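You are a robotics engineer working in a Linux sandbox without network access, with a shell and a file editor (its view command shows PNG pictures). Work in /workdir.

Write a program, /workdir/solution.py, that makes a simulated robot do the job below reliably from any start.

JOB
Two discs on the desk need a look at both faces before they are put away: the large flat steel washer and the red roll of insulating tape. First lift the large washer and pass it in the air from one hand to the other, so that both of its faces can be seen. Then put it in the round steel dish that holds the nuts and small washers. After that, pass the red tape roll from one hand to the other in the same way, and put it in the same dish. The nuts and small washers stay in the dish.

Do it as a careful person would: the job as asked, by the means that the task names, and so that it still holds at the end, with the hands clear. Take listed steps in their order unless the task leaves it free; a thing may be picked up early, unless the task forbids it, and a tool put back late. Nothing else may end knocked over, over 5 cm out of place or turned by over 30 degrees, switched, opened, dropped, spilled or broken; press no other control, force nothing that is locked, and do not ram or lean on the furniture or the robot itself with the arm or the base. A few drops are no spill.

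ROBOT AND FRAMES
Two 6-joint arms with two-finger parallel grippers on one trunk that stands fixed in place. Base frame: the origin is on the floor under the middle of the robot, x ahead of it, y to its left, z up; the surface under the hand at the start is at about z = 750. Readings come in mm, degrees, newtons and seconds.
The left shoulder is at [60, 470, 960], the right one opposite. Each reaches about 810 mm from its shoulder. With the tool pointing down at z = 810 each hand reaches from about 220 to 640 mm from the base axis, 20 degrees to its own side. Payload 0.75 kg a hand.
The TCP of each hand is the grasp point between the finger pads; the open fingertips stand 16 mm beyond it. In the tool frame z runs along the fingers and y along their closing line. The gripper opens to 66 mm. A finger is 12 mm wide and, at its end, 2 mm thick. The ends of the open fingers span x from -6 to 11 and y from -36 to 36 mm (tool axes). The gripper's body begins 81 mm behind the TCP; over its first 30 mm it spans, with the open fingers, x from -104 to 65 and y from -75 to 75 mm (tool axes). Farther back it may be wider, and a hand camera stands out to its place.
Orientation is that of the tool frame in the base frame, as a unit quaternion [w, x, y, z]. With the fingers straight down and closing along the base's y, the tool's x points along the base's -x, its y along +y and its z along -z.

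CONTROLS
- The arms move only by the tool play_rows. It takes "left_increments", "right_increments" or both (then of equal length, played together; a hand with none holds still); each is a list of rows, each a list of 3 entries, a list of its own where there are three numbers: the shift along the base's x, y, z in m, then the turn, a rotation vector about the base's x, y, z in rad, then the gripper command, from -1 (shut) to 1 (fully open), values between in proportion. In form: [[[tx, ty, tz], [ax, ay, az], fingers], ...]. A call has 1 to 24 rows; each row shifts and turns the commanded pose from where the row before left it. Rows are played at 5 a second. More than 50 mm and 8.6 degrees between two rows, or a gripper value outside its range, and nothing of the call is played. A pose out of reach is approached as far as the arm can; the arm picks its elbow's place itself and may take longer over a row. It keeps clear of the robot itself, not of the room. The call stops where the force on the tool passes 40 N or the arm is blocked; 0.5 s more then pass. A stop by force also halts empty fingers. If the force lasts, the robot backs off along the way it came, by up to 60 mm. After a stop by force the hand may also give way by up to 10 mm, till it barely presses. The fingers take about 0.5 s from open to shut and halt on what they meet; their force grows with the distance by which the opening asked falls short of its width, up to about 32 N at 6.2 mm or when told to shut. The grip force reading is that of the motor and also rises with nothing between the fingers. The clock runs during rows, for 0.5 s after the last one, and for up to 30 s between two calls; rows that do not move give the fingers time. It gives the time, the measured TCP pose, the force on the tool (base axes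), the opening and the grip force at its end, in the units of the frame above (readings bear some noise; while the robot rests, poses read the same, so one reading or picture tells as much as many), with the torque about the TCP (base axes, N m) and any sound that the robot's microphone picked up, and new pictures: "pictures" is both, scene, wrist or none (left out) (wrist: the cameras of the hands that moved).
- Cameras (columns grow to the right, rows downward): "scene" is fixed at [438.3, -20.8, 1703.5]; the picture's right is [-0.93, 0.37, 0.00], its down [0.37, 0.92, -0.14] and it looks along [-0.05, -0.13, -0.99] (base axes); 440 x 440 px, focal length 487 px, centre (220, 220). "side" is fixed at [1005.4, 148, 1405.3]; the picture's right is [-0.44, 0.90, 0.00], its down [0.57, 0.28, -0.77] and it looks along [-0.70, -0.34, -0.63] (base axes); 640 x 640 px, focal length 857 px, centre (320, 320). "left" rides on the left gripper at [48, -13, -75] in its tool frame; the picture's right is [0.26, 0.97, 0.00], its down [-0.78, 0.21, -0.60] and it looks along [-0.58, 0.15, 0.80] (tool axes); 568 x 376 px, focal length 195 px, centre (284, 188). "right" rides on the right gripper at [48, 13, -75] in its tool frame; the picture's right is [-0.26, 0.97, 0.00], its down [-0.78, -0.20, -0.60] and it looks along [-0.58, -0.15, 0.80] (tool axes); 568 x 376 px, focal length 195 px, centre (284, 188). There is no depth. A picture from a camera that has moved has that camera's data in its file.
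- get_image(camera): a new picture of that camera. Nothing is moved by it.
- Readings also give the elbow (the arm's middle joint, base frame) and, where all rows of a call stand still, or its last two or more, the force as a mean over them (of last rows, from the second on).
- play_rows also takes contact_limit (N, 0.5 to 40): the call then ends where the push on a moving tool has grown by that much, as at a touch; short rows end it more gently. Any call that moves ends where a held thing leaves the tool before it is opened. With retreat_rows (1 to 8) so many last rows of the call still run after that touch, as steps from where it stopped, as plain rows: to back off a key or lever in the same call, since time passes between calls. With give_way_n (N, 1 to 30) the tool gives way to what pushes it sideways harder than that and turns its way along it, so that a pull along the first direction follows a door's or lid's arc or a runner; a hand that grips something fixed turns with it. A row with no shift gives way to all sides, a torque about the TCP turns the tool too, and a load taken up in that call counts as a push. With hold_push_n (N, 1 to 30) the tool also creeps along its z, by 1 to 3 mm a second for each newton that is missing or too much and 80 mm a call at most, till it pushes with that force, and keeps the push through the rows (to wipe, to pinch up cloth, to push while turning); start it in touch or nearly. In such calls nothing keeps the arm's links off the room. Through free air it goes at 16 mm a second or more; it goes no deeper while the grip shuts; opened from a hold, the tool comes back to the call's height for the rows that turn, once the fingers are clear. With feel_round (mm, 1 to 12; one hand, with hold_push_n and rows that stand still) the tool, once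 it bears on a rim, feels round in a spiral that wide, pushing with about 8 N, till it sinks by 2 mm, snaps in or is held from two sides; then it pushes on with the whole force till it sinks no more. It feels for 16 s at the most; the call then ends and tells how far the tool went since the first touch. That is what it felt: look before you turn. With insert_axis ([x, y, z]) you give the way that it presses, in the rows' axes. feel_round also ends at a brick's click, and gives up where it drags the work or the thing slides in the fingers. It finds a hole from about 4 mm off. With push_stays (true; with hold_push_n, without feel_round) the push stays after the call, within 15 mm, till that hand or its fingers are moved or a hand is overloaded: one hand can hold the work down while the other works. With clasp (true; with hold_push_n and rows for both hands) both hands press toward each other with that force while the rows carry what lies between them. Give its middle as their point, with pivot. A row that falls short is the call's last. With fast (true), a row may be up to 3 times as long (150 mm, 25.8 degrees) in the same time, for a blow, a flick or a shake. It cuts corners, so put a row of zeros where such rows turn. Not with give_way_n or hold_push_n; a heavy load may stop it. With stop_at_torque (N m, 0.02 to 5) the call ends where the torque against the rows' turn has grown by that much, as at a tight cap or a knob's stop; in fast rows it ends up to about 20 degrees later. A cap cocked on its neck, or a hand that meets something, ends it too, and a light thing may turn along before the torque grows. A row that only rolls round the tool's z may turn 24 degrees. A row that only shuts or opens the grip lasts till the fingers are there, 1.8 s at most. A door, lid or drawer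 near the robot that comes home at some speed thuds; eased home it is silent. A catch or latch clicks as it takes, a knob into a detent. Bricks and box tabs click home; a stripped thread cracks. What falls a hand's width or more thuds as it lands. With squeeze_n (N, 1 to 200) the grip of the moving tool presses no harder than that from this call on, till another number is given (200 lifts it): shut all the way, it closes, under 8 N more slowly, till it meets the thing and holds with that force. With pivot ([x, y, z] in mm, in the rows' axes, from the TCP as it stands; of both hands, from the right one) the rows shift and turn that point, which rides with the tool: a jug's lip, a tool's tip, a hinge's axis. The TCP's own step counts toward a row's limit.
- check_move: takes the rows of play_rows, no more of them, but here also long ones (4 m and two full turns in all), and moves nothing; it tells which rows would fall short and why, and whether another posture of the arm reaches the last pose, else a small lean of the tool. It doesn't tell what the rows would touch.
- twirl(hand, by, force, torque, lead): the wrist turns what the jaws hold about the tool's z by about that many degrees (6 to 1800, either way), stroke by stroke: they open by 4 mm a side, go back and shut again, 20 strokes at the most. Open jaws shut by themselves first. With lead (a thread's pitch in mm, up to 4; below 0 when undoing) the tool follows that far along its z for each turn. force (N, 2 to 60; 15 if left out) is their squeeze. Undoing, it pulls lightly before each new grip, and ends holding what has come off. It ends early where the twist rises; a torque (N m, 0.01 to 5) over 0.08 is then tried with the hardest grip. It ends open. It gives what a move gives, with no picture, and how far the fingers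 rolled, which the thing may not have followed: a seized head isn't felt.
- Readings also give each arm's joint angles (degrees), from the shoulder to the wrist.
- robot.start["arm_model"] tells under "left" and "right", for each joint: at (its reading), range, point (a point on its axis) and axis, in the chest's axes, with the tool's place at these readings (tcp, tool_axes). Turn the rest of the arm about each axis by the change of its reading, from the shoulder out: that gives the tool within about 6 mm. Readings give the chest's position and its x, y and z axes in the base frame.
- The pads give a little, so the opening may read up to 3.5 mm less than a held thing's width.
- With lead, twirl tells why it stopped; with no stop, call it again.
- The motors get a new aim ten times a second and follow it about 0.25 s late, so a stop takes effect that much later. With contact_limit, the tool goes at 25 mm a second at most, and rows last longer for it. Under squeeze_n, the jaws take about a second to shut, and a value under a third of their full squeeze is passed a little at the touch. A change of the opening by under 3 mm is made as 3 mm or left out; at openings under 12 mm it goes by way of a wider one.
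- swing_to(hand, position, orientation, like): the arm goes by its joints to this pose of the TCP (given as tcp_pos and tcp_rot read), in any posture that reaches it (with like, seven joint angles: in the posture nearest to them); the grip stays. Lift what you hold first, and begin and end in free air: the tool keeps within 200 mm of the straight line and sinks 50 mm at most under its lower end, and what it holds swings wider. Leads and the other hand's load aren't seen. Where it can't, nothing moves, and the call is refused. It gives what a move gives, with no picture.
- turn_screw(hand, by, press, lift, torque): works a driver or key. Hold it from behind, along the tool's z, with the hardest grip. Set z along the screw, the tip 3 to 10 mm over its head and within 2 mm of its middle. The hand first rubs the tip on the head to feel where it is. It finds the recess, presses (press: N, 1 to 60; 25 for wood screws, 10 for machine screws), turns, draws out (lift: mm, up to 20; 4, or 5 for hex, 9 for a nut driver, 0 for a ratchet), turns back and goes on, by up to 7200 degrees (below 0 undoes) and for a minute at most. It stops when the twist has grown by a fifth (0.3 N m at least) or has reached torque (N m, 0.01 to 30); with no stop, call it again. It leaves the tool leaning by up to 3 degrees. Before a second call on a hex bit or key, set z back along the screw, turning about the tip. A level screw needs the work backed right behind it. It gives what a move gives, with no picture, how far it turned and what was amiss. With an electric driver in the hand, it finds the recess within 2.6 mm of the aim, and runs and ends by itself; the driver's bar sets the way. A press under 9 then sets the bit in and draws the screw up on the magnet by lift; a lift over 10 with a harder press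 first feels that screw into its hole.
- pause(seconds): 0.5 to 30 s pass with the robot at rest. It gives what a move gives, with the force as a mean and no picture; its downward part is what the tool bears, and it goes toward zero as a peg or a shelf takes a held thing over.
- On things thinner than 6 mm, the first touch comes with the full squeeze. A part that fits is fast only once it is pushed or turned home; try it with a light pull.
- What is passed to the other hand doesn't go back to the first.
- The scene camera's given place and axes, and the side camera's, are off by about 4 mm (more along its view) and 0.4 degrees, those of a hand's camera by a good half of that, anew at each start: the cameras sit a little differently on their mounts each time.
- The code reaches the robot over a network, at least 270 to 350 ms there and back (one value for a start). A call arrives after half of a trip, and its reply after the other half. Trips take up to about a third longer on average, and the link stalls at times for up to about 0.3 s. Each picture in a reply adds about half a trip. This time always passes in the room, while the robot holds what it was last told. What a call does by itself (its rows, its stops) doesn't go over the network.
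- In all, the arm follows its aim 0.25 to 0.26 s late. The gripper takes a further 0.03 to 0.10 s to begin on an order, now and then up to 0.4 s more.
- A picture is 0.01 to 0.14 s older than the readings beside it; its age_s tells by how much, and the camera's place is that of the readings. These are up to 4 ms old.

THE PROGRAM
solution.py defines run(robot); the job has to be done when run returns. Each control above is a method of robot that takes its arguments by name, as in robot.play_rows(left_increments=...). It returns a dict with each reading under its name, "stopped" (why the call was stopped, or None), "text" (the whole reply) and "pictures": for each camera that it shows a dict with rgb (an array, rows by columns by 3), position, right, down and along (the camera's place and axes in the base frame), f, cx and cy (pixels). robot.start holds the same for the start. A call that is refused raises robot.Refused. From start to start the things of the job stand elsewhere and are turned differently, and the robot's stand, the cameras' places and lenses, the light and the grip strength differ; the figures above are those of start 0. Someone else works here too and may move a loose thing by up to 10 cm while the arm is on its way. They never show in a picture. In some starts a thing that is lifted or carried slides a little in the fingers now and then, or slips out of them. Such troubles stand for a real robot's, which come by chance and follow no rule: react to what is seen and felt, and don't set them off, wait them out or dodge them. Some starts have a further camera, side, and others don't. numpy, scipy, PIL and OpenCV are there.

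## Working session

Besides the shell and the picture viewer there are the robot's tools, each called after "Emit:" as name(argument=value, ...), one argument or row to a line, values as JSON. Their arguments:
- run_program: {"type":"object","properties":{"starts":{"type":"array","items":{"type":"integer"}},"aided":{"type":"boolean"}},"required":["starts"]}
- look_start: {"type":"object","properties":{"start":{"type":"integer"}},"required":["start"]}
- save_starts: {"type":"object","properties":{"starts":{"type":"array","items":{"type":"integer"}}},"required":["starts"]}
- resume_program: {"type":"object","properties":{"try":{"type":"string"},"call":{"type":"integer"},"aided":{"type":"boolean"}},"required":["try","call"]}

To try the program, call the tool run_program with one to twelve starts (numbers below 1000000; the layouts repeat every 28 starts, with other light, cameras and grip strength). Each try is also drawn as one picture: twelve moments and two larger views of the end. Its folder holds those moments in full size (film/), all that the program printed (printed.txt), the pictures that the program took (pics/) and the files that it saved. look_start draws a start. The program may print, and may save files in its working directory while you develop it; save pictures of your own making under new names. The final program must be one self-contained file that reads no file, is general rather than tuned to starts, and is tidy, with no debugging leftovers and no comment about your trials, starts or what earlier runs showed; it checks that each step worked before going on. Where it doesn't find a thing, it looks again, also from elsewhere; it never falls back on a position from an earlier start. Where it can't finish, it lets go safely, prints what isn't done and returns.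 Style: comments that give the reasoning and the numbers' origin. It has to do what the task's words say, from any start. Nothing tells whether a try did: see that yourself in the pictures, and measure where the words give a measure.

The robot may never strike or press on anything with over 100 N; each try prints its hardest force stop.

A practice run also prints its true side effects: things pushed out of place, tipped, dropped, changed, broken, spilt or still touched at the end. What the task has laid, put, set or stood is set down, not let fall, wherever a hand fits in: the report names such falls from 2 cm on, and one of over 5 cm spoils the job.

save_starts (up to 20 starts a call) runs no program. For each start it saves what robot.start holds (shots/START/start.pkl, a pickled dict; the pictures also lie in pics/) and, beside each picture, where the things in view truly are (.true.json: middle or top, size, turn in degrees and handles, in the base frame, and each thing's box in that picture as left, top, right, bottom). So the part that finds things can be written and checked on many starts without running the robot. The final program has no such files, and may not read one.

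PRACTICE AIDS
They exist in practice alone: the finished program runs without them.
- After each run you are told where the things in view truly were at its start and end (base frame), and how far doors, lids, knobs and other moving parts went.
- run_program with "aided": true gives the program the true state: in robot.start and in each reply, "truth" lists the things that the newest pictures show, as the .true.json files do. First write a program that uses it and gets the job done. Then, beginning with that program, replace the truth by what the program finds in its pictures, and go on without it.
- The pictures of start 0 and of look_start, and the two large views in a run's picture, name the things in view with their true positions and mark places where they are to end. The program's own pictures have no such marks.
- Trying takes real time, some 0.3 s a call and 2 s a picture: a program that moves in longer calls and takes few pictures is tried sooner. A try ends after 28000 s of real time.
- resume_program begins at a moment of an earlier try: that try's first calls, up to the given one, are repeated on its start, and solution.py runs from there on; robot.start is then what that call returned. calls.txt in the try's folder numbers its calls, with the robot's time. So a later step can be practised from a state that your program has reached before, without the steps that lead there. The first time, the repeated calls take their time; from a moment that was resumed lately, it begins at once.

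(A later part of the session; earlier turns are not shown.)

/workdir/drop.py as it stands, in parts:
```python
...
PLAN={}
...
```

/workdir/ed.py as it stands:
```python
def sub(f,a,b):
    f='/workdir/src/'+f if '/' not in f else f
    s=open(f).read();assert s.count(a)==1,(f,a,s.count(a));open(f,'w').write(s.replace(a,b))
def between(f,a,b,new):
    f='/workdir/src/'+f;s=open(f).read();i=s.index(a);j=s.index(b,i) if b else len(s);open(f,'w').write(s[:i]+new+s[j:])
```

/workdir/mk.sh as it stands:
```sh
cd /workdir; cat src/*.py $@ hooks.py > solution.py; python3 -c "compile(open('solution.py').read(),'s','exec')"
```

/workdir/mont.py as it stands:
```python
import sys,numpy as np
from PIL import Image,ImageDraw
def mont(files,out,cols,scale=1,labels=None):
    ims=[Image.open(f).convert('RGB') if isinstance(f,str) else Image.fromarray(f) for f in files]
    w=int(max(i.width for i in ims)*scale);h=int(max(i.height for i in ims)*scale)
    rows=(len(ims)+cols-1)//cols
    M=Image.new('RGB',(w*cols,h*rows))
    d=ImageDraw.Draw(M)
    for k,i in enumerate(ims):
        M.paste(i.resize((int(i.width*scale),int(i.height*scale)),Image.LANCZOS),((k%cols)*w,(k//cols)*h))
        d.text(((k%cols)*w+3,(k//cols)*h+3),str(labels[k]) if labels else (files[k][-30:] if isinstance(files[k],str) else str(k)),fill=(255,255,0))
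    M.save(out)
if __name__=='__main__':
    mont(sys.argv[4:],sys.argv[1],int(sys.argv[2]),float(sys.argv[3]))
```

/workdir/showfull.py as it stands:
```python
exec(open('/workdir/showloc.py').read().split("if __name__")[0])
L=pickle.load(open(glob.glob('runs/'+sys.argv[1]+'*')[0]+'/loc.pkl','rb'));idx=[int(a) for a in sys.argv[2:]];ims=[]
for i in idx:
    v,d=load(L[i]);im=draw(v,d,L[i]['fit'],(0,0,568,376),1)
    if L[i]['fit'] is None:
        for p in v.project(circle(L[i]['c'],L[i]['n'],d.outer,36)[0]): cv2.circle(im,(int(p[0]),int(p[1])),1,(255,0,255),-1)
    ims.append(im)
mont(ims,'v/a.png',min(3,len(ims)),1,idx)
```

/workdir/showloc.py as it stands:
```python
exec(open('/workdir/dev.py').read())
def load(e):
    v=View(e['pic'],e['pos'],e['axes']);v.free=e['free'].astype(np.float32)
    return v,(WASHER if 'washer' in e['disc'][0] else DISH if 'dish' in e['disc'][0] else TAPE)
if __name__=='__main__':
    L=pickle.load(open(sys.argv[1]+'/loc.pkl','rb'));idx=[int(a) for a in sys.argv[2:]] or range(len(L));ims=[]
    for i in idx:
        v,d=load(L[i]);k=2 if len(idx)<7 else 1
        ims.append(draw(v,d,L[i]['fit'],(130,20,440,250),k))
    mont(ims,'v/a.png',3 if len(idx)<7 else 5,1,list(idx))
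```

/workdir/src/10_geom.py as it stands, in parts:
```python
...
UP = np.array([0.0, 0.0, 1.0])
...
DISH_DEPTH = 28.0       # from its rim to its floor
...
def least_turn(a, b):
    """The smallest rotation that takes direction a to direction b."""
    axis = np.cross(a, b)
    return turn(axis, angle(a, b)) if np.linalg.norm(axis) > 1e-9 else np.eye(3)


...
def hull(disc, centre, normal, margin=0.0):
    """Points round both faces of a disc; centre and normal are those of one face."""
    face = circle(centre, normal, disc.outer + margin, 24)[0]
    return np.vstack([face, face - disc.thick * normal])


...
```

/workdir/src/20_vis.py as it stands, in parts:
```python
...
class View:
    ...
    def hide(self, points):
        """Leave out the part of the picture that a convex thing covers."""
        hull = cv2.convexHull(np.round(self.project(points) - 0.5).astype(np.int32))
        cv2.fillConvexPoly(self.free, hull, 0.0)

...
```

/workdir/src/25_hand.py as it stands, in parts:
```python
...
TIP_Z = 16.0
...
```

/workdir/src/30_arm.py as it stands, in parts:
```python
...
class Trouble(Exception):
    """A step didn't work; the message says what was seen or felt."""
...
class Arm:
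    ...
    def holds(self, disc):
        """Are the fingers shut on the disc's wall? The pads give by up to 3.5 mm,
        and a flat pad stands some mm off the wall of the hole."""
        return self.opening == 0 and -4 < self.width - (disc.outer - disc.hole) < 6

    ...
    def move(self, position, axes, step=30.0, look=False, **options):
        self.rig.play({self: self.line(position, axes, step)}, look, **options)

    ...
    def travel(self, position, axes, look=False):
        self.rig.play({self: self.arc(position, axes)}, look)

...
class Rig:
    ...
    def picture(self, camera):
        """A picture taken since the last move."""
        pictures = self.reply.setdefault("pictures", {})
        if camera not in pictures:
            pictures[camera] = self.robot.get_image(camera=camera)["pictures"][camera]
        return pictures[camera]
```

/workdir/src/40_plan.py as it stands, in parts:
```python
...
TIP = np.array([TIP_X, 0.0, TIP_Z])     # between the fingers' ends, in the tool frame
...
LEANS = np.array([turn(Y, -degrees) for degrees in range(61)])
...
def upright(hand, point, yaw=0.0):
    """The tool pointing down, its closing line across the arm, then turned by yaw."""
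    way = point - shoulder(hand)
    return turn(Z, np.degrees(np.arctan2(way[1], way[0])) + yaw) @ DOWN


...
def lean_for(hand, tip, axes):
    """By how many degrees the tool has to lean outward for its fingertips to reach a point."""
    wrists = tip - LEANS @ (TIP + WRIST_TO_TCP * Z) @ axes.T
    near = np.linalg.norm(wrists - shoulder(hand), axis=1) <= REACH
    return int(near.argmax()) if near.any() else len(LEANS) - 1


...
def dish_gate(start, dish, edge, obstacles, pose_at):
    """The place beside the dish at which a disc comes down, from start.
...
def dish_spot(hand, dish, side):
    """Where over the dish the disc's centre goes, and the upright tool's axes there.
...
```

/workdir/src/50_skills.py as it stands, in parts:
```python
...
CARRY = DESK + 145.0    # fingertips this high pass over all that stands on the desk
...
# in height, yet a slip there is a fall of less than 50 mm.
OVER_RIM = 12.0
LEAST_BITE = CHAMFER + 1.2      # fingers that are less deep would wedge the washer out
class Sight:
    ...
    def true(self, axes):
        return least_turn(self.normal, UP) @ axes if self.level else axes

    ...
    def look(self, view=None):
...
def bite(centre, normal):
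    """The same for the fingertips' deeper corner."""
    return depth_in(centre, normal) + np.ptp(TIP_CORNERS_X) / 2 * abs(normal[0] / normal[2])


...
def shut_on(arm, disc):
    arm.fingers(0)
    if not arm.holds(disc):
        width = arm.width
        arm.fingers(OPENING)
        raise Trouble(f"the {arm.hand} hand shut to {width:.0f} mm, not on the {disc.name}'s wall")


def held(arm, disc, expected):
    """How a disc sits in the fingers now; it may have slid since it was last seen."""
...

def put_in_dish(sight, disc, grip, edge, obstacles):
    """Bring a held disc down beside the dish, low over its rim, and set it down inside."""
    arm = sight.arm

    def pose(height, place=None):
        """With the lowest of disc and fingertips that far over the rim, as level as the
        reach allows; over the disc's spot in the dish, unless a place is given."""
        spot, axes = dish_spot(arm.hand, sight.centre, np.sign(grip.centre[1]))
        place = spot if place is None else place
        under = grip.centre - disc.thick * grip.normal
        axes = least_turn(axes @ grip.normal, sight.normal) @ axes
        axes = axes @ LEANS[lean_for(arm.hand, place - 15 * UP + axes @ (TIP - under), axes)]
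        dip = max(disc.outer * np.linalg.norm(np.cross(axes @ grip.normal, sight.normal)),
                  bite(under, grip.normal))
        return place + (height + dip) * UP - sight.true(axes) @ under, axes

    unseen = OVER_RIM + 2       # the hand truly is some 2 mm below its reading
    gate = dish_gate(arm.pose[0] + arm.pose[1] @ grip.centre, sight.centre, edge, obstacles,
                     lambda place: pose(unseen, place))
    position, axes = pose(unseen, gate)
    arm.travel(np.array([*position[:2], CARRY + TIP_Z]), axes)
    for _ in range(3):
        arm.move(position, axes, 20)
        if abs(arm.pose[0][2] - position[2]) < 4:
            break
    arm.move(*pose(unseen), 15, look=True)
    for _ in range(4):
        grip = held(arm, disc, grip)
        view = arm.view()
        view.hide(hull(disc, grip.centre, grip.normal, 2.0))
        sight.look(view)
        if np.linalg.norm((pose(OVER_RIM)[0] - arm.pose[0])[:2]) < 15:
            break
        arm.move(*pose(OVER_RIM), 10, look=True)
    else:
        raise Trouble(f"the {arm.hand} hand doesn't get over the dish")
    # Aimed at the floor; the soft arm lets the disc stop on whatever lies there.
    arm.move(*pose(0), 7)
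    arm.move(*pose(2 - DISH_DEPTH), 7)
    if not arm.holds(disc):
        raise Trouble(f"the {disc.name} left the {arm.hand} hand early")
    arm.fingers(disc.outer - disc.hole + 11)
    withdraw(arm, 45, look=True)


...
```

```bash
cd /workdir && for d in runs/023* runs/018* runs/015_start109 runs/019_start0; do grep -B4 "left the tool" $d/dbg.txt | grep -v "^--\|TROUBLE" | awk -v d=$d '/^  loc/{sub(/.*fit/,"fit");f=$0} /^==/{s=$2} /w 0.0/{sub(/err.*tilt/,"tilt");print substr(d,6),s,f,$0}' | cut -c1-150; done; grep -A14 "== stow" runs/023_start128/dbg.txt | cut -c1-170 | head -40
```

```text
023_start126 pass_on fit [  3.1 -24.2  12.6] [-2.5  0.3] 0.98 80   tr r t65 [ 462.5   14.3 1007.3] tilt 78
023_start127 pass_on fit [ 3.1 24.2 12.7] [0. 1.] 0.99 79   tr l t30 [483.1 -15.  982.8] tilt 3
023_start131     mo l t24 [354.5  86.  911. ] tilt 1
023_start131 pass_on fit [ 2.9 24.  12.4] [ 0.4 -0.4] 1.0 79   tr l t65 [433.   65.6 982.8] tilt 13
018_start118 stow fit [ 3.  23.8  7.6] [-7.4 -0.5] 0.95 76   tr r t60 [569.4 -93.1 914.8] tilt 21
018_start119 pass_on fit [  3.1 -23.9  12.9] [-8.8 -1.1] 0.96 76   tr r t64 [451.1  14.5 983.2] tilt 28
018_start119 pass_on fit [  3.1 -23.9  12.9] [-8.8 -1.1] 0.96 76   tr r t125 [ 451.1  -15.6 1007.4] tilt 88
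018_start123     mo l t25 [425.4  39.7 911. ] tilt 1
018_start123 stow fit [ 2.1 23.6  4.2] [-14.   -0.1] 0.97 86   tr r t190 [478.3 -49.1 949.6] tilt 32
015_start109 pass_on fit [  2.8 -24.2  12.4] [-1.2 -0.4] 0.99 79   tr r t64 [ 442.5  -15.1 1007.7] tilt 86
015_start109 pass_on fit [  2.8 -24.2  12.4] [-1.2 -0.4] 0.99 79   mo r t125 [262.4  54.4 911. ] tilt 1
019_start0 lay_down fit [  3.4 -24.2  12.7] [-0.2 -1.9] 0.9 73   tr r t72 [339.  16. 911.] tilt 3
019_start0 pass_on fit [ 3.1 23.9 12.8] [-2.2  1.4] 0.95 77   tr l t118 [ 492.2 -138.6  915. ] tilt 29
== stow large washer t53
  loc 10 washer guess [ 3.1 23.6  5.6] [-12.1  -1.1] fit [ 2.6 23.7  7.8] [-9.2 -1.4] 0.96 76
  tr r t58 [430.9 -29.4 967.7] err [-2.6 -3.7 -2.5] [-0.8  0.6  1.1] F [-10 -13  -5] w 18.8 q [45 27 74 16 54 40] tilt 29
  tr r t61 [452.5 -38.7 911. ] err [-0.  -0.6  2.9] [0.6 1.5 0.2] F [-20 -23  -5] w 18.8 q [48 45 48 -1 78  6] tilt 8
  mo r t63 [452.5 -38.7 823.2] err [-3.1  0.2 -1. ] [ 0.  -0.   0.3] F [5 5 4] w 18.8 q [49 49 60 -3 63  8] tilt 9
  mo r t65 [558.1 -45.6 828.9] err [-0.3 -0.2 -3. ] [-0.   0.5  0.4] F [-23 -18   2] w 18.8 q [41 54 53 -1 46 -1] tilt 27
  loc 11 washer guess [ 2.6 23.7  7.8] [-9.2 -1.4] fit [ 2.8 23.6  7.4] [-9.8 -1.2] 0.97 77
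  loc 12 l dish guess [-4.4 12.9 40. ] [-25.8  -1.1] fit None
  search l dish 376 [-12.6 -75.1  46. ] 0.004
  loc 13 l dish guess [-12.6 -75.1  46. ] [-25.8  -1.1] fit None
!! TROUBLE the right hand's camera doesn't find the steel dish | 
== back_off t65
  mo r t68 [557.8 -45.8 911. ] err [-2.6 -1.9 -8.5] [-0.4  0.5 -0.6] F [ -2  -1 -10] w 18.8 q [41 49 47 -1 58 -1] tilt 26
== stow large washer t68
  loc 14 washer guess [ 2.6 23.7  7.8] [-9.2 -1.4] fit [ 2.7 23.8  7.6] [-9.7 -0.9] 0.96 76
  search l dish 440 [566. -22. 792.] 0.167
  tr r t78 [ 560.1 -166.8  911. ] err [  1.7  -2.1 -13.4] [-0.4  0.5 -0.3] F [-24 -15  -3] w 18.8 q [ 31  45  51   1  75 -11] tilt 9
  mo r t79 [ 560.1 -166.8  823.3] err [-4.9 -1.2  0.5] [-0.1  0.4  0.1] F [6 3 5] w 18.8 q [ 31  48  60   1  62 -11] tilt 9
  mo r t82 [558.5 -45.5 828. ] err [ 0.7 -1.5 -3.9] [-0.6 -0.6 -0.1] F [-22 -19   1] w 18.8 q [41 54 53 -2 46  0] tilt 27
  loc 15 washer guess [ 2.7 23.8  7.6] [-9.7 -0.9] fit [ 2.8 23.6  7.4] [-9.7 -1.2] 0.97 77
  loc 16 l dish guess [-5.  15.2 38. ] [-25.8  -1.7] fit None
  search l dish 376 [-11.  -72.7  44. ] 0.005
  loc 17 l dish guess [-11.  -72.7  44. ] [-25.8  -1.7] fit None
!! TROUBLE the right hand's camera doesn't find the steel dish | 
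== back_off t82
  mo r t85 [559.2 -47.  911. ] err [-3.8 -3.7 -7.8] [-0.4  0.6 -0.2] F [ -2  -3 -10] w 18.8 q [41 48 48 -2 58  0] tilt 26
== stow large washer t85
  loc 18 washer guess [ 2.7 23.8  7.6] [-9.7 -0.9] fit [ 2.7 23.8  7.5] [-9.8 -0.9] 0.91 71
  search l dish 440 [566. -22. 792.] 0.167
  tr r t94 [ 560.1 -166.8  911. ] err [ 1.9 -2.2 -9. ] [-0.6  0.3 -0.1] F [-25 -16  -2] w 18.8 q [ 31  45  50   0  75 -11] tilt 9
  mo r t96 [ 560.1 -166.8  823.3] err [-5.4  0.4 -0.2] [-0.3  0.3 -0. ] F [6 2 5] w 18.8 q [ 31  48  60   1  62 -11] tilt 9
  mo r t99 [558.5 -45.5 827.9] err [ 2.7 -3.1 -4.2] [-0.2 -0.1 -0.1] F [-21 -19   2] w 18.8 q [40 54 53  0 46 -1] tilt 27
  loc 19 washer guess [ 2.7 23.8  7.5] [-9.8 -0.9] fit [ 2.8 23.6  7.3] [-9.8 -1.1] 0.95 75
  loc 20 l dish guess [-4.7 17.4 37.5] [-25.8  -1.1] fit [ 8.6  3.1 38. ] [-28.5  -1.2] 0.84 41
    at [568.3 -39.3 786.4] [2.3 1.9]
  mo r t101 [560.3 -62.3 808.3] err [-1.9  0.9 -0.5] [-0.2 -0.   0.3] F [4 3 3] w 18.8 q [40 55 54 -1 48 -1] tilt 24
  mo r t103 [560.3 -62.3 782.3] err [-0.5 -1.7  0.4] [ 0.3 -0.2 -0.1] F [6 6 3] w 18.8 q [39 57 55 -1 44 -1] tilt 24
  fingers r 29.0 -> 28.8 gf 0.1 moved [-0.4 -1.  -0.8] F [-1.0, -1.1, 3.7]
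  mo r t106 [552.1 -70.7 825.9] err [ 1.3  0.3 -3.8] [-0.4  0.5 -0. ] F [25 20 -4] w 28.8 q [39 51 57  0 48 -1] tilt 23
  loc 21 l dish guess [-12.5  14.8  45.7] [-25.3  -0.9] fit [-11.7  15.2  45. ] [-25.4  -1.3] 1.0 86
```

```bash
cd /workdir && python3 showfull.py 023_start128 12 20 21; cp v/a.png v/b.png; grep -h "l dish guess" runs/023*/dbg.txt | sed 's/.*guess//' | cut -c1-100 | awk 'NR<=40'; python3 showfull.py 023_start125 $(grep "l dish guess" runs/023_start125/dbg.txt | awk '{print $2}' | head -3); python3 mont.py v/a.png 1 1 v/b.png v/a.png
```

```text
 [-2.   8.7 36.5] [-28.7  -0.4] fit [-2.3  3.  31.5] [-27.6  -2.9] 0.69 52
 [-11.5  15.7  46.9] [-27.1  -0.2] fit [-12.4  14.4  45.8] [-26.7   0.2] 0.93 100
 [-0.4  8.9 48.4] [-28.8   0.2] fit [-1.1  3.7 42.9] [-27.3  -2.3] 0.73 51
 [-13.2  13.5  52.7] [-26.1   0.2] fit [-13.7  12.4  52.1] [-26.2   0.5] 0.93 100
 [ -2.5 -13.1  39.7] [-25.6   2.7] fit [ -4.5 -15.1  41.7] [-26.7   0.6] 0.97 69
 [ -9.7 -12.5  46.3] [-27.   3.] fit [ -9.7 -12.5  46.5] [-27.2   2.8] 0.82 88
 [ -0.7 -11.   47.9] [-25.3   0.4] fit [ -2.8 -13.   49.9] [-26.2  -1.7] 0.96 65
 [-10.  -11.7  56. ] [-26.3   2.4] fit [ -9.8 -11.7  55.8] [-26.8   2.4] 0.84 92
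 [-1.   8.2 30.7] [-6.7 -2.1] fit [-10.    6.5  28.5] [-4.7 -3.9] 0.95 77
 [-7.3 14.8 26.8] [-5.3 -1.2] fit [-7.3 14.1 26.6] [-5.3 -0.9] 0.97 75
 [ 0.4 10.2 38.8] [-7.2 -0.5] fit [-8.7  8.5 36.3] [-5.3 -1.9] 0.95 76
 [-7.2 13.2 36.3] [-5.6 -0.8] fit [-7.4 12.7 35.9] [-5.7 -0.8] 0.99 79
 [-4.4 12.9 40. ] [-25.8  -1.1] fit None
 [-12.6 -75.1  46. ] [-25.8  -1.1] fit None
 [-5.  15.2 38. ] [-25.8  -1.7] fit None
 [-11.  -72.7  44. ] [-25.8  -1.7] fit None
 [-4.7 17.4 37.5] [-25.8  -1.1] fit [ 8.6  3.1 38. ] [-28.5  -1.2] 0.84 41
 [-12.5  14.8  45.7] [-25.3  -0.9] fit [-11.7  15.2  45. ] [-25.4  -1.3] 1.0 86
 [ 5.2 -9.4 50.9] [-34.2   0. ] fit [  9.3 -10.3  55.7] [-36.1   0.5] 0.69 47
 [ -5.9 -12.9  64.3] [-35.8   0.3] fit [ -5.6 -13.4  64.1] [-35.4  -0. ] 0.8 94
 [-3.5 12.7 43.2] [-23.7  -0.2] fit [-1.7 16.4 41.8] [-23.5   0. ] 1.0 68
 [-12.2   9.7  46.5] [-22.7   0.7] fit [-12.    9.9  46.8] [-23.    0.5] 1.0 105
 [ -4.3 -13.1  49.3] [-25.2   0.4] fit [  2.1 -10.   46. ] [-26.1   1. ] 0.86 48
 [-14.4 -14.1  53.8] [-23.5   0.3] fit [-14.1 -14.1  53.6] [-22.9   0.2] 0.95 97
 [ 5.3 10.7 32.6] [-2.8 -0.2] fit [ 4.2  7.8 30.4] [-4.4 -2.4] 0.97 66
 [ 3.1 12.4 33. ] [-4.2 -0.5] fit [ 3.  12.4 32.5] [-4.2 -0.7] 1.0 71
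 [ -7.7 -13.8  42.6] [-20.2  -0.1] fit [-10.5 -13.5  42.3] [-18.8  -3.3] 1.0 88
 [-14.6 -11.6  46. ] [-18.8  -0.2] fit [-15.2 -12.4  45.6] [-18.8  -0.1] 1.0 102
```

View /workdir/v/a.png

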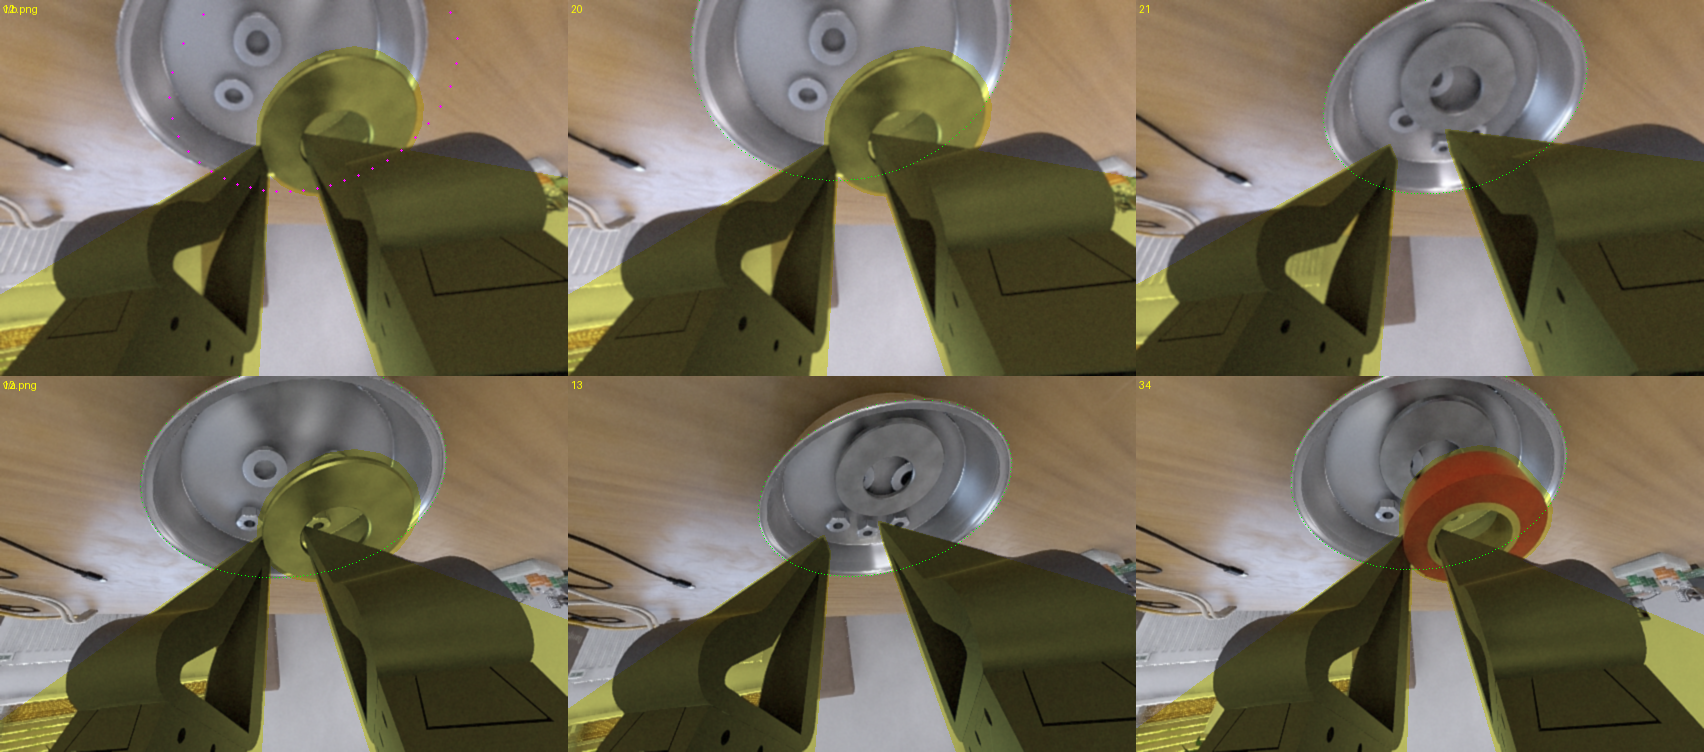

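```bash
cd /workdir && python3 - <<'E'
from ed import *
between('50_skills.py','def put_in_dish','    if not arm.holds(disc):\n        raise Trouble(f"the {disc.name} left the','''def put_in_dish(sight, disc, grip, edge, obstacles):
    """Bring a held disc down beside the dish, low over its rim, and set it down inside."""
    arm = sight.arm

    def spot(short=0.0):
        """The disc's place over the dish, or so much short of it."""
        place, axes = dish_spot(arm.hand, sight.centre, np.sign(grip.centre[1]))
        return place + short * axes[:, 0]

    def pose(place, height):
        """With the lowest of disc and fingertips that far over the rim, as level as the
        reach allows."""
        axes = upright(arm.hand, sight.centre)
        axes = least_turn(axes @ grip.normal, sight.normal) @ axes
        under = grip.centre - disc.thick * grip.normal
        axes = axes @ LEANS[lean_for(arm.hand, place - 15 * UP + axes @ (TIP - under), axes)]
        dip = max(disc.outer * np.linalg.norm(np.cross(axes @ grip.normal, sight.normal)),
                  bite(under, grip.normal))
        return place + (height + dip) * UP - sight.true(axes) @ under, axes

    gate = dish_gate(arm.pose[0] + arm.pose[1] @ grip.centre, sight.centre, edge, obstacles,
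                     lambda place: pose(place, OVER_RIM))
    position, axes = pose(gate, OVER_RIM)
    arm.travel(np.array([*position[:2], CARRY + TIP_Z]), axes)
    for _ in range(3):
        arm.move(position, axes, 20)
        if abs(arm.pose[0][2] - position[2]) < 4:
            break
    # From 25 mm short of the spot, the near half of the rim is in the picture.
    for _ in range(4):
        arm.move(*pose(spot(25), OVER_RIM), 15, look=True)
        grip = held(arm, disc, grip)
        view = arm.view()
        view.hide(hull(disc, grip.centre, grip.normal, 2.0))
        sight.look(view)
        if np.linalg.norm((pose(spot(25), OVER_RIM)[0] - arm.pose[0])[:2]) < 15:
            break
    else:
        raise Trouble(f"the {arm.hand} hand doesn't get over the dish")
    arm.move(*pose(spot(), OVER_RIM / 2), 10)
    # Aimed at the floor; the soft arm lets the disc stop on whatever lies there.
    arm.move(*pose(spot(), 2 - DISH_DEPTH), 7)
''')
sub('50_skills.py','OVER_RIM = 12.0','OVER_RIM = 14.0')
E
cat >> hooks.py <<'E'
E
cat > p1.py <<'E'
PLAN.update({('pass_on','roll'):[97,80,65],('pass_on','sher'):['top',80]})
E
bash mk.sh drop.py p1.py
```

```text
(no output)
```

Emit:
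run_program(
  starts=[128,125,117,120],
  aided=true,
)

```text
start 128: the program ran to its end; ended at 804 s after 277 calls; force stops 0; side effects: gel bottle tipped; gel bottle was pushed out of place; big washer was dropped, not set down; tape was dropped, not set down; picture: runs/024_start128/film.png
truly, at the start (base frame, mm): large steel washer middle [372.0, -6.0, 752.0], turned 118.0 degrees; steel parts dish middle [564.0, -29.0, 771.0], turned -4.0 degrees; insulating tape middle [452.0, -168.0, 759.0], turned 89.0 degrees; blue press top middle [381.0, -312.0, 850.0], turned to 0.0 degrees (shut 0.0, open 20.0); gel bottle cap middle [381.0, -312.0, 836.0], turned 154.0 degrees; hand gel bottle middle [381.0, -312.0, 794.0], turned 154.0 degrees; nut middle [540.0, -7.0, 768.0], turned 6.0 degrees; nut middle [566.0, 1.0, 768.0], turned 36.0 degrees; washer middle [543.0, -50.0, 765.0], turned -4.0 degrees; nut middle [591.0, -13.0, 768.0], turned -4.0 degrees; washer middle [578.0, -52.0, 765.0], turned -4.0 degrees; video adapter middle [652.0, -436.0, 759.0], turned 0.0 degrees; monitor lead plug middle [652.0, -491.0, 758.0], turned 0.0 degrees; parts scale middle [430.0, -605.0, 759.0], turned -90.0 degrees; small usb plug middle [728.0, -183.0, 753.0], turned -58.0 degrees; audio lead middle [746.0, -303.0, 759.0]
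truly, at the end (base frame, mm): large steel washer middle [539.0, -36.0, 772.0], turned -166.0 degrees; steel parts dish middle [564.0, -29.0, 771.0], turned -4.0 degrees; insulating tape middle [417.0, -335.0, 781.0], turned -114.0 degrees; parts scale tare button middle [344.0, -660.0, 769.0], slid to -0.0 (shut 0.0, open 2.0); parts scale middle [430.0, -605.0, 759.0], turned -90.0 degrees; blue press top middle [337.0, -416.0, 762.0], turned to -0.0 degrees (shut 0.0, open 20.0); gel bottle cap middle [342.0, -404.0, 762.0], turned 157.0 degrees; hand gel bottle middle [358.0, -365.0, 762.0], turned 157.0 degrees; rechargeable battery middle [537.0, 501.0, 778.0], turned 21.0 degrees; rechargeable battery middle [537.0, 465.0, 778.0], turned 58.0 degrees; rechargeable battery middle [537.0, 429.0, 778.0], turned 95.0 degrees; rechargeable battery middle [573.0, 501.0, 778.0], turned -90.0 degrees; rechargeable battery middle [573.0, 465.0, 778.0], turned -53.0 degrees; battery rack middle [555.0, 465.0, 761.0], turned -90.0 degrees; circuit board middle [555.0, 645.0, 757.0], turned -90.0 degrees; rechargeable battery middle [573.0, 429.0, 778.0], turned -16.0 degrees
truly, parts that move: blue press top turns from 0 (shut) to 20 (open) degrees: 0 at the start, 0 to 0 on the way, -0 at the end; parts scale tare button slides from 0 (shut) to 2 (open) mm: -0 at the start, -0 to -0 on the way, -0 at the end; motor test rig lid turns from 0 (shut) to 125 (open) degrees: -0 at the start, -0 to -0 on the way, -0 at the end; battery charger lid turns from 0 (shut) to 125 (open) degrees: -0 at the start, -0 to -0 on the way, -0 at the end; front thumb screw turns from 0 (shut) to 720 (open) degrees: 0 at the start, 0 to 0 on the way, 0 at the end; back thumb screw turns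 from 0 (shut) to 720 (open) degrees: 0 at the start, 0 to 0 on the way, 0 at the end; motor switch slides from 0 (shut) to 12 (open) mm: 0 at the start, 0 to 0 on the way, 0 at the end; test button slides from 0 (shut) to 2 (open) mm: -0 at the start, -0 to -0 on the way, -0 at the end
With the large washer: dropped on purpose.
With the large washer: dropped on purpose.
With the red tape roll: dropped on purpose.
With the red tape roll: dropped on purpose.
With the red tape roll: a closer look doesn't find the red tape roll.
With the red tape roll: a closer look doesn't find the red tape roll.
With the red tape roll: a closer look doesn't find the red tape roll.
With the red tape roll: a closer look doesn't find the red tape roll.
With the red tape roll: a closer look doesn't find the red tape roll.
With the red tape roll: a closer look doesn't find the red tape roll.
With the red tape roll: a closer look doesn't find the red tape roll.
With the red tape roll: a closer look doesn't find the red tape roll.
With the red tape roll: a closer look doesn't find the red tape roll.
With the red tape roll: a closer look doesn't find the red tape roll.
With the red tape roll: a closer look doesn't find the red tape roll.
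With the red tape roll: a closer look doesn't find the red tape roll.
With the red tape roll: a closer look doesn't find the red tape roll.
With the red tape roll: a closer look doesn't find the red tape roll.
With the red tape roll: a closer look doesn't find the red tape roll.
With the red tape roll: a closer look doesn't find the red tape roll.
With the red tape roll: a closer look doesn't find the red tape roll.
With the red tape roll: a closer look doesn't find the red tape roll.
With the red tape roll: a closer look doesn't find the red tape roll.
With the red tape roll: a closer look doesn't find the red tape roll.
The large washer was passed and lies in the dish.
The red tape roll is NOT put away.

start 125: the program ran to its end; ended at 389 s after 139 calls; force stops 0; side effects: tape on the floor; tape was dropped, not set down; big washer was dropped, not set down; picture: runs/024_start125/film.png
truly, at the start (base frame, mm): large steel washer middle [447.0, 22.0, 752.0], turned -11.0 degrees; steel parts dish middle [618.0, -70.0, 771.0], turned -73.0 degrees; insulating tape middle [445.0, -267.0, 759.0], turned 76.0 degrees; blue press top middle [481.0, -385.0, 850.0], turned to 0.0 degrees (shut 0.0, open 20.0); gel bottle cap middle [481.0, -385.0, 836.0], turned 154.0 degrees; hand gel bottle middle [481.0, -385.0, 794.0], turned 154.0 degrees; washer middle [602.0, -92.0, 765.0], turned -73.0 degrees; washer middle [591.0, -58.0, 765.0], turned -73.0 degrees; nut middle [643.0, -90.0, 768.0], turned -73.0 degrees; nut middle [630.0, -40.0, 768.0], turned -63.0 degrees; nut middle [647.0, -61.0, 768.0], turned -33.0 degrees
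truly, at the end (base frame, mm): large steel washer middle [594.0, -73.0, 769.0], turned -148.0 degrees; steel parts dish middle [618.0, -70.0, 771.0], turned -73.0 degrees; blue press top middle [481.0, -385.0, 850.0], turned to 0.0 degrees (shut 0.0, open 20.0); gel bottle cap middle [481.0, -385.0, 836.0], turned 154.0 degrees; hand gel bottle middle [481.0, -385.0, 794.0], turned 154.0 degrees; parts scale tare button middle [444.0, -710.0, 769.0], slid to -0.0 (shut 0.0, open 2.0); parts scale middle [530.0, -655.0, 759.0], turned -90.0 degrees; circuit board middle [655.0, 595.0, 757.0], turned -90.0 degrees; battery rack middle [655.0, 415.0, 761.0], turned -90.0 degrees
truly, parts that move: blue press top turns from 0 (shut) to 20 (open) degrees: 0 at the start, 0 to 0 on the way, 0 at the end; parts scale tare button slides from 0 (shut) to 2 (open) mm: -0 at the start, -0 to -0 on the way, -0 at the end; battery tester lid turns from 0 (shut) to 125 (open) degrees: -0 at the start, -0 to -0 on the way, -0 at the end; test button slides from 0 (shut) to 2 (open) mm: -0 at the start, -0 to -0 on the way, -0 at the end; battery charger lid turns from 0 (shut) to 125 (open) degrees: -0 at the start, -0 to -0 on the way, -0 at the end
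With the large washer: dropped on purpose.
With the large washer: dropped on purpose.
With the red tape roll: dropped on purpose.
With the red tape roll: a closer look doesn't find the red tape roll.
With the red tape roll: no camera finds the red tape roll.
With the red tape roll: no camera finds the red tape roll.
The large washer was passed and lies in the dish.
The red tape roll is NOT put away.

start 117: the program ran to its end; ended at 792 s after 272 calls; force stops 0; side effects: gel bottle tipped; tape on the floor; gel bottle was pushed out of place; tape was dropped, not set down; big washer was dropped, not set down; picture: runs/024_start117/film.png
truly, at the start (base frame, mm): large steel washer middle [429.0, 79.0, 752.0], turned 178.0 degrees; steel parts dish middle [603.0, 17.0, 771.0], turned -86.0 degrees; insulating tape middle [346.0, -63.0, 759.0], turned 38.0 degrees; blue press top middle [431.0, -258.0, 850.0], turned to 0.0 degrees (shut 0.0, open 20.0); gel bottle cap middle [431.0, -258.0, 836.0], turned 154.0 degrees; hand gel bottle middle [431.0, -258.0, 794.0], turned 154.0 degrees; washer middle [580.0, 35.0, 765.0], turned -86.0 degrees; washer middle [582.0, -1.0, 765.0], turned -86.0 degrees; nut middle [621.0, 43.0, 768.0], turned -76.0 degrees; nut middle [633.0, 19.0, 768.0], turned -46.0 degrees; nut middle [623.0, -8.0, 768.0], turned -86.0 degrees; rechargeable battery middle [587.0, 379.0, 778.0], turned 95.0 degrees
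truly, at the end (base frame, mm): large steel washer middle [578.0, 23.0, 769.0], turned -124.0 degrees; steel parts dish middle [603.0, 17.0, 771.0], turned -86.0 degrees; insulating tape middle [-127.0, -678.0, 9.0], turned 126.0 degrees; parts scale tare button middle [394.0, -710.0, 769.0], slid to -0.0 (shut 0.0, open 2.0); parts scale middle [480.0, -655.0, 759.0], turned -90.0 degrees; blue press top middle [404.0, -365.0, 762.0], turned to 0.2 degrees (shut 0.0, open 20.0); gel bottle cap middle [404.0, -351.0, 762.0], turned 177.0 degrees; hand gel bottle middle [406.0, -309.0, 762.0], turned 177.0 degrees; rechargeable battery middle [587.0, 451.0, 778.0], turned 21.0 degrees; rechargeable battery middle [587.0, 415.0, 778.0], turned 58.0 degrees; circuit board middle [605.0, 595.0, 757.0], turned -90.0 degrees; rechargeable battery middle [587.0, 379.0, 778.0], turned 95.0 degrees; battery rack middle [605.0, 415.0, 761.0], turned -90.0 degrees; rechargeable battery middle [623.0, 415.0, 778.0], turned -53.0 degrees; rechargeable battery middle [623.0, 379.0, 778.0], turned -16.0 degrees; motor switch middle [532.0, -844.0, 791.0], slid to 0.0 (shut 0.0, open 12.0)
truly, parts that move: blue press top turns from 0 (shut) to 20 (open) degrees: 0 at the start, 0 to 0.2 on the way, 0.2 at the end; parts scale tare button slides from 0 (shut) to 2 (open) mm: -0 at the start, -0 to -0 on the way, -0 at the end; motor switch slides from 0 (shut) to 12 (open) mm: 0 at the start, 0 to 0 on the way, 0 at the end; motor test rig lid turns from 0 (shut) to 125 (open) degrees: -0 at the start, -0 to -0 on the way, -0 at the end; front thumb screw turns from 0 (shut) to 720 (open) degrees: 0 at the start, 0 to 0 on the way, 0 at the end; back thumb screw turns from 0 (shut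) to 720 (open) degrees: 0 at the start, 0 to 0 on the way, 0 at the end
With the large washer: dropped on purpose.
With the large washer: dropped on purpose.
With the red tape roll: dropped on purpose.
With the red tape roll: a closer look doesn't find the red tape roll.
With the red tape roll: a closer look doesn't find the red tape roll.
With the red tape roll: a closer look doesn't find the red tape roll.
With the red tape roll: a closer look doesn't find the red tape roll.
With the red tape roll: a closer look doesn't find the red tape roll.
With the red tape roll: a closer look doesn't find the red tape roll.
With the red tape roll: no camera finds the red tape roll.
With the red tape roll: a closer look doesn't find the red tape roll.
With the red tape roll: a closer look doesn't find the red tape roll.
With the red tape roll: a closer look doesn't find the red tape roll.
With the red tape roll: a closer look doesn't find the red tape roll.
With the red tape roll: a closer look doesn't find the red tape roll.
With the red tape roll: a closer look doesn't find the red tape roll.
With the red tape roll: no camera finds the red tape roll.
The large washer was passed and lies in the dish.
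The red tape roll is NOT put away.

start 120: the program ran to its end; ended at 397 s after 155 calls; force stops 0; side effects: big washer was dropped, not set down; tape was dropped, not set down; picture: runs/024_start120/film.png
truly, at the start (base frame, mm): large steel washer middle [409.0, 93.0, 752.0], turned -94.0 degrees; steel parts dish middle [626.0, -42.0, 771.0], turned -58.0 degrees; insulating tape middle [398.0, -92.0, 759.0], turned -45.0 degrees; blue press top middle [481.0, -375.0, 850.0], turned to 0.0 degrees (shut 0.0, open 20.0); gel bottle cap middle [481.0, -375.0, 836.0], turned 154.0 degrees; hand gel bottle middle [481.0, -375.0, 794.0], turned 154.0 degrees; washer middle [616.0, -67.0, 765.0], turned -58.0 degrees; washer middle [597.0, -37.0, 765.0], turned -58.0 degrees; nut middle [655.0, -54.0, 768.0], turned -58.0 degrees; nut middle [629.0, -10.0, 768.0], turned -48.0 degrees; nut middle [651.0, -26.0, 768.0], turned -18.0 degrees
truly, at the end (base frame, mm): large steel washer middle [606.0, -43.0, 771.0], turned -10.0 degrees; steel parts dish middle [626.0, -42.0, 771.0], turned -58.0 degrees; insulating tape middle [599.0, -46.0, 781.0], turned -22.0 degrees; blue press top middle [481.0, -375.0, 850.0], turned to 0.0 degrees (shut 0.0, open 20.0); gel bottle cap middle [481.0, -375.0, 836.0], turned 154.0 degrees; hand gel bottle middle [481.0, -375.0, 794.0], turned 154.0 degrees; parts scale tare button middle [444.0, -710.0, 769.0], slid to -0.0 (shut 0.0, open 2.0); parts scale middle [530.0, -655.0, 759.0], turned -90.0 degrees; rechargeable battery middle [637.0, 415.0, 778.0], turned 58.0 degrees; rechargeable battery middle [637.0, 379.0, 778.0], turned 95.0 degrees; battery rack middle [655.0, 415.0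, 761.0], turned -90.0 degrees
truly, parts that move: blue press top turns from 0 (shut) to 20 (open) degrees: 0 at the start, 0 to 0 on the way, 0 at the end; parts scale tare button slides from 0 (shut) to 2 (open) mm: -0 at the start, -0 to -0 on the way, -0 at the end; test button slides from 0 (shut) to 2 (open) mm: -0 at the start, -0 to -0 on the way, -0 at the end; battery tester lid turns from 0 (shut) to 125 (open) degrees: -0 at the start, -0 to -0 on the way, -0 at the end
With the large washer: dropped on purpose.
With the large washer: dropped on purpose.
With the red tape roll: dropped on purpose.
With the red tape roll: dropped on purpose.
With the red tape roll: dropped on purpose.
The large washer was passed and lies in the dish.
The red tape roll was passed and lies in the dish.
```

```bash
cd /workdir && ls && wc -l src/*.py && cat mk.sh && cat hooks.py
```

```text
base.py
chk.py
chk2.py
chk3.py
corners.npy
dev.py
devrig.py
df.py
drop.py
e1.py
e2.py
e3.py
ed.py
hooks.py
kin.py
lay.py
mk.sh
mont.py
p1.py
pics
reloc.py
runs
shots
showfull.py
showloc.py
sm.sh
sm2.sh
solution.py
src
src_v1
st.py
start0
t.py
t1.py
t2.py
t3.py
v
   71 src/10_geom.py
  121 src/20_vis.py
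  221 src/25_hand.py
  208 src/30_arm.py
  256 src/40_plan.py
  340 src/50_skills.py
  292 src/60_job.py
 1509 total
cd /workdir; cat src/*.py $@ hooks.py > solution.py; python3 -c "compile(open('solution.py').read(),'s','exec')"

# ---- development hooks
import pickle as _pk, os as _os, time as _tm
np.set_printoptions(precision=1,suppress=True,linewidth=250)
_F=open('dbg.txt','w'); _LOC=[]
def dbg(*a): print(*a,file=_F,flush=True)
def _wrapmove(name):
    f=getattr(Arm,name)
    def g(s,p,R,*a,**k):
        try: f(s,p,R,*a,**k)
        finally: dbg('  '+name[:2],s.hand[0],'t%.0f'%s.rig.reply['time_s'],p,'err',s.pose[0]-p,np.degrees(rotvec(s.pose[1]@R.T)),'F',np.round(s.rig.reply[s.hand+'_force']).astype(int),'w',s.width,'q',np.delete(s.rig.reply[s.hand+'_joint angles'],2).round().astype(int),'tilt %.0f'%angle(s.pose[1][:,2],-Z))
    setattr(Arm,name,g)
_wrapmove('move');_wrapmove('travel')
_fg=Arm.fingers
def _fingers(s,o,*a,**k):
    p=s.pose[0]
    try: _fg(s,o,*a,**k)
    finally: dbg('  fingers',s.hand[0],o,'->',s.width,'gf',s.rig.reply[s.hand+'_gripper_force'],'moved',s.pose[0]-p,'F',s.rig.reply[s.hand+'_force'])
Arm.fingers=_fingers
_pr=Arm.press
def _press(s,f,**k):
    p=s.pose[0]
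    try: _pr(s,f,**k)
    finally: dbg('  press',s.hand[0],f,'moved',s.pose[0]-p,'F',s.rig.reply[s.hand+'_force'])
Arm.press=_press
_vi=View.__init__
def _init(s,pic,*a,**k): _vi(s,pic,*a,**k); s.pic=pic
View.__init__=_init
_lo=locate
def locate(v,disc,c,n,*a,**k):
    f=_lo(v,disc,c,n,*a,**k)
    _LOC.append(dict(pic=v.pic,pos=v.position,axes=v.axes,free=v.free>.5,disc=tuple(disc),c=c,n=n,a=a,k=k,fit=f and tuple(f)))
    dbg('  loc',len(_LOC)-1,disc.name[-6:],'guess',c,np.degrees(n)[:2],'fit',*((f.centre,np.degrees(f.normal)[:2],round(f.share,2),f.count) if f else (None,)))
    return f
_se=search
def search(v,th,*a,**k):
    r=_se(v,th,*a,**k);dbg('  search',th.name[-6:],v.rgb.shape[0],r[0],round(float(r[1]),3));return r
_sl=Sight.look
def _look(s,*a,**k):
    _sl(s,*a,**k);dbg('    at',s.centre,np.degrees(s.normal)[:2])
Sight.look=_look
def _wrapstep(name):
    f=getattr(Job,name)
    def g(s,*a,**k):
        dbg('==',name,*[x.name for x in a if isinstance(x,Disc)],'t%.0f'%s.rig.reply['time_s'])
        try: return f(s,*a,**k)
        except Trouble as e: dbg('!! TROUBLE',e,'|',s.rig.reply['text'][:0]);raise
    setattr(Job,name,g)
for _n in('fetch','pass_on','stow','back_off','let_go'): _wrapstep(_n)
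def _wrapfn(name):
    f=globals()[name]
    def g(*a,**k):
        r=f(*a,**k)
        st=getattr(r,'stance',r)
        if r is not None: dbg('  plan',name,a[0],'yaw %.0f'%np.degrees(np.arctan2(-st.axes[1,0],-st.axes[0,0])),'side',st.side,'cost %.0f'%st.cost,getattr(r,'end',''))
        return r
    globals()[name]=g
_wrapfn('best_stance');_wrapfn('best_way')
_sid=seen_in_dish
def seen_in_dish(*a):
    r=_sid(*a);dbg('== indish',r);return r
_ld=lay_down
def lay_down(*a):
    dbg('== lay_down');return _ld(*a)
_run=run
def run(robot):
    t=_tm.time()
    try: _run(robot)
    finally: _pk.dump(_LOC,open('loc.pkl','wb'));dbg('real %.0f'%(_tm.time()-t))
_lf=locate_fallen
def locate_fallen(views,disc,place):
    global locate
    keep=locate;locate=_lo;t=_tm.time()
    try: f=_lf(views,disc,place)
    finally: locate=keep
    for v in views: _LOC.append(dict(pic=v.pic,pos=v.position,axes=v.axes,free=v.free>.5,disc=tuple(disc),c=place,n=UP,a=(),k={},fit=f and tuple(f)))
    dbg('== fallen',len(_LOC)-2,place,'->',*((f.centre,np.degrees(f.normal)[:2],'tilt %.0f'%angle(f.normal,UP),round(f.share,2)) if f else (None,)),'%.0fs'%(_tm.time()-t))
    return f
_nc=newcomer
def newcomer(*a):
    r=_nc(*a);dbg('  newcomer',r[0],round(float(r[1]),3));return r
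_fs=free_stance
def free_stance(h,d,f,*a):
    r=_fs(h,d,f,*a);A=r[1];dbg('== stance',h[0],'cost %.0f'%r[0],'side',r[2],'z',np.degrees(A[:2,2]),'y',A[:,1]*10,'lean %.0f'%np.degrees(np.arcsin(-(A.T@f.normal)[0])));return r
for _n in('set_aside',): _wrapstep(_n)
_sv=Job.survey
def _survey(s,d):
    try: _sv(s,d)
    finally:
        for t in getattr(s.rig,'truth',[]):
            if t['name']==('large steel washer' if d is WASHER else 'insulating tape') and not s.flat: dbg('== truth',t['centre'],'tilt',t['tilt'],'dish',s.places.get(DISH,np.zeros(2))[:2])
Job.survey=_survey
def _picture(s,c):
    P=s.reply.setdefault('pictures',{})
    if c not in P:
        r=s.robot.get_image(camera=c);P[c]=r['pictures'][c]
        if c=='scene' and r.get('truth'): s.truth=r['truth'] if isinstance(r['truth'],list) else r['truth'].get('things',[])
    return P[c]
Rig.picture=_picture
```

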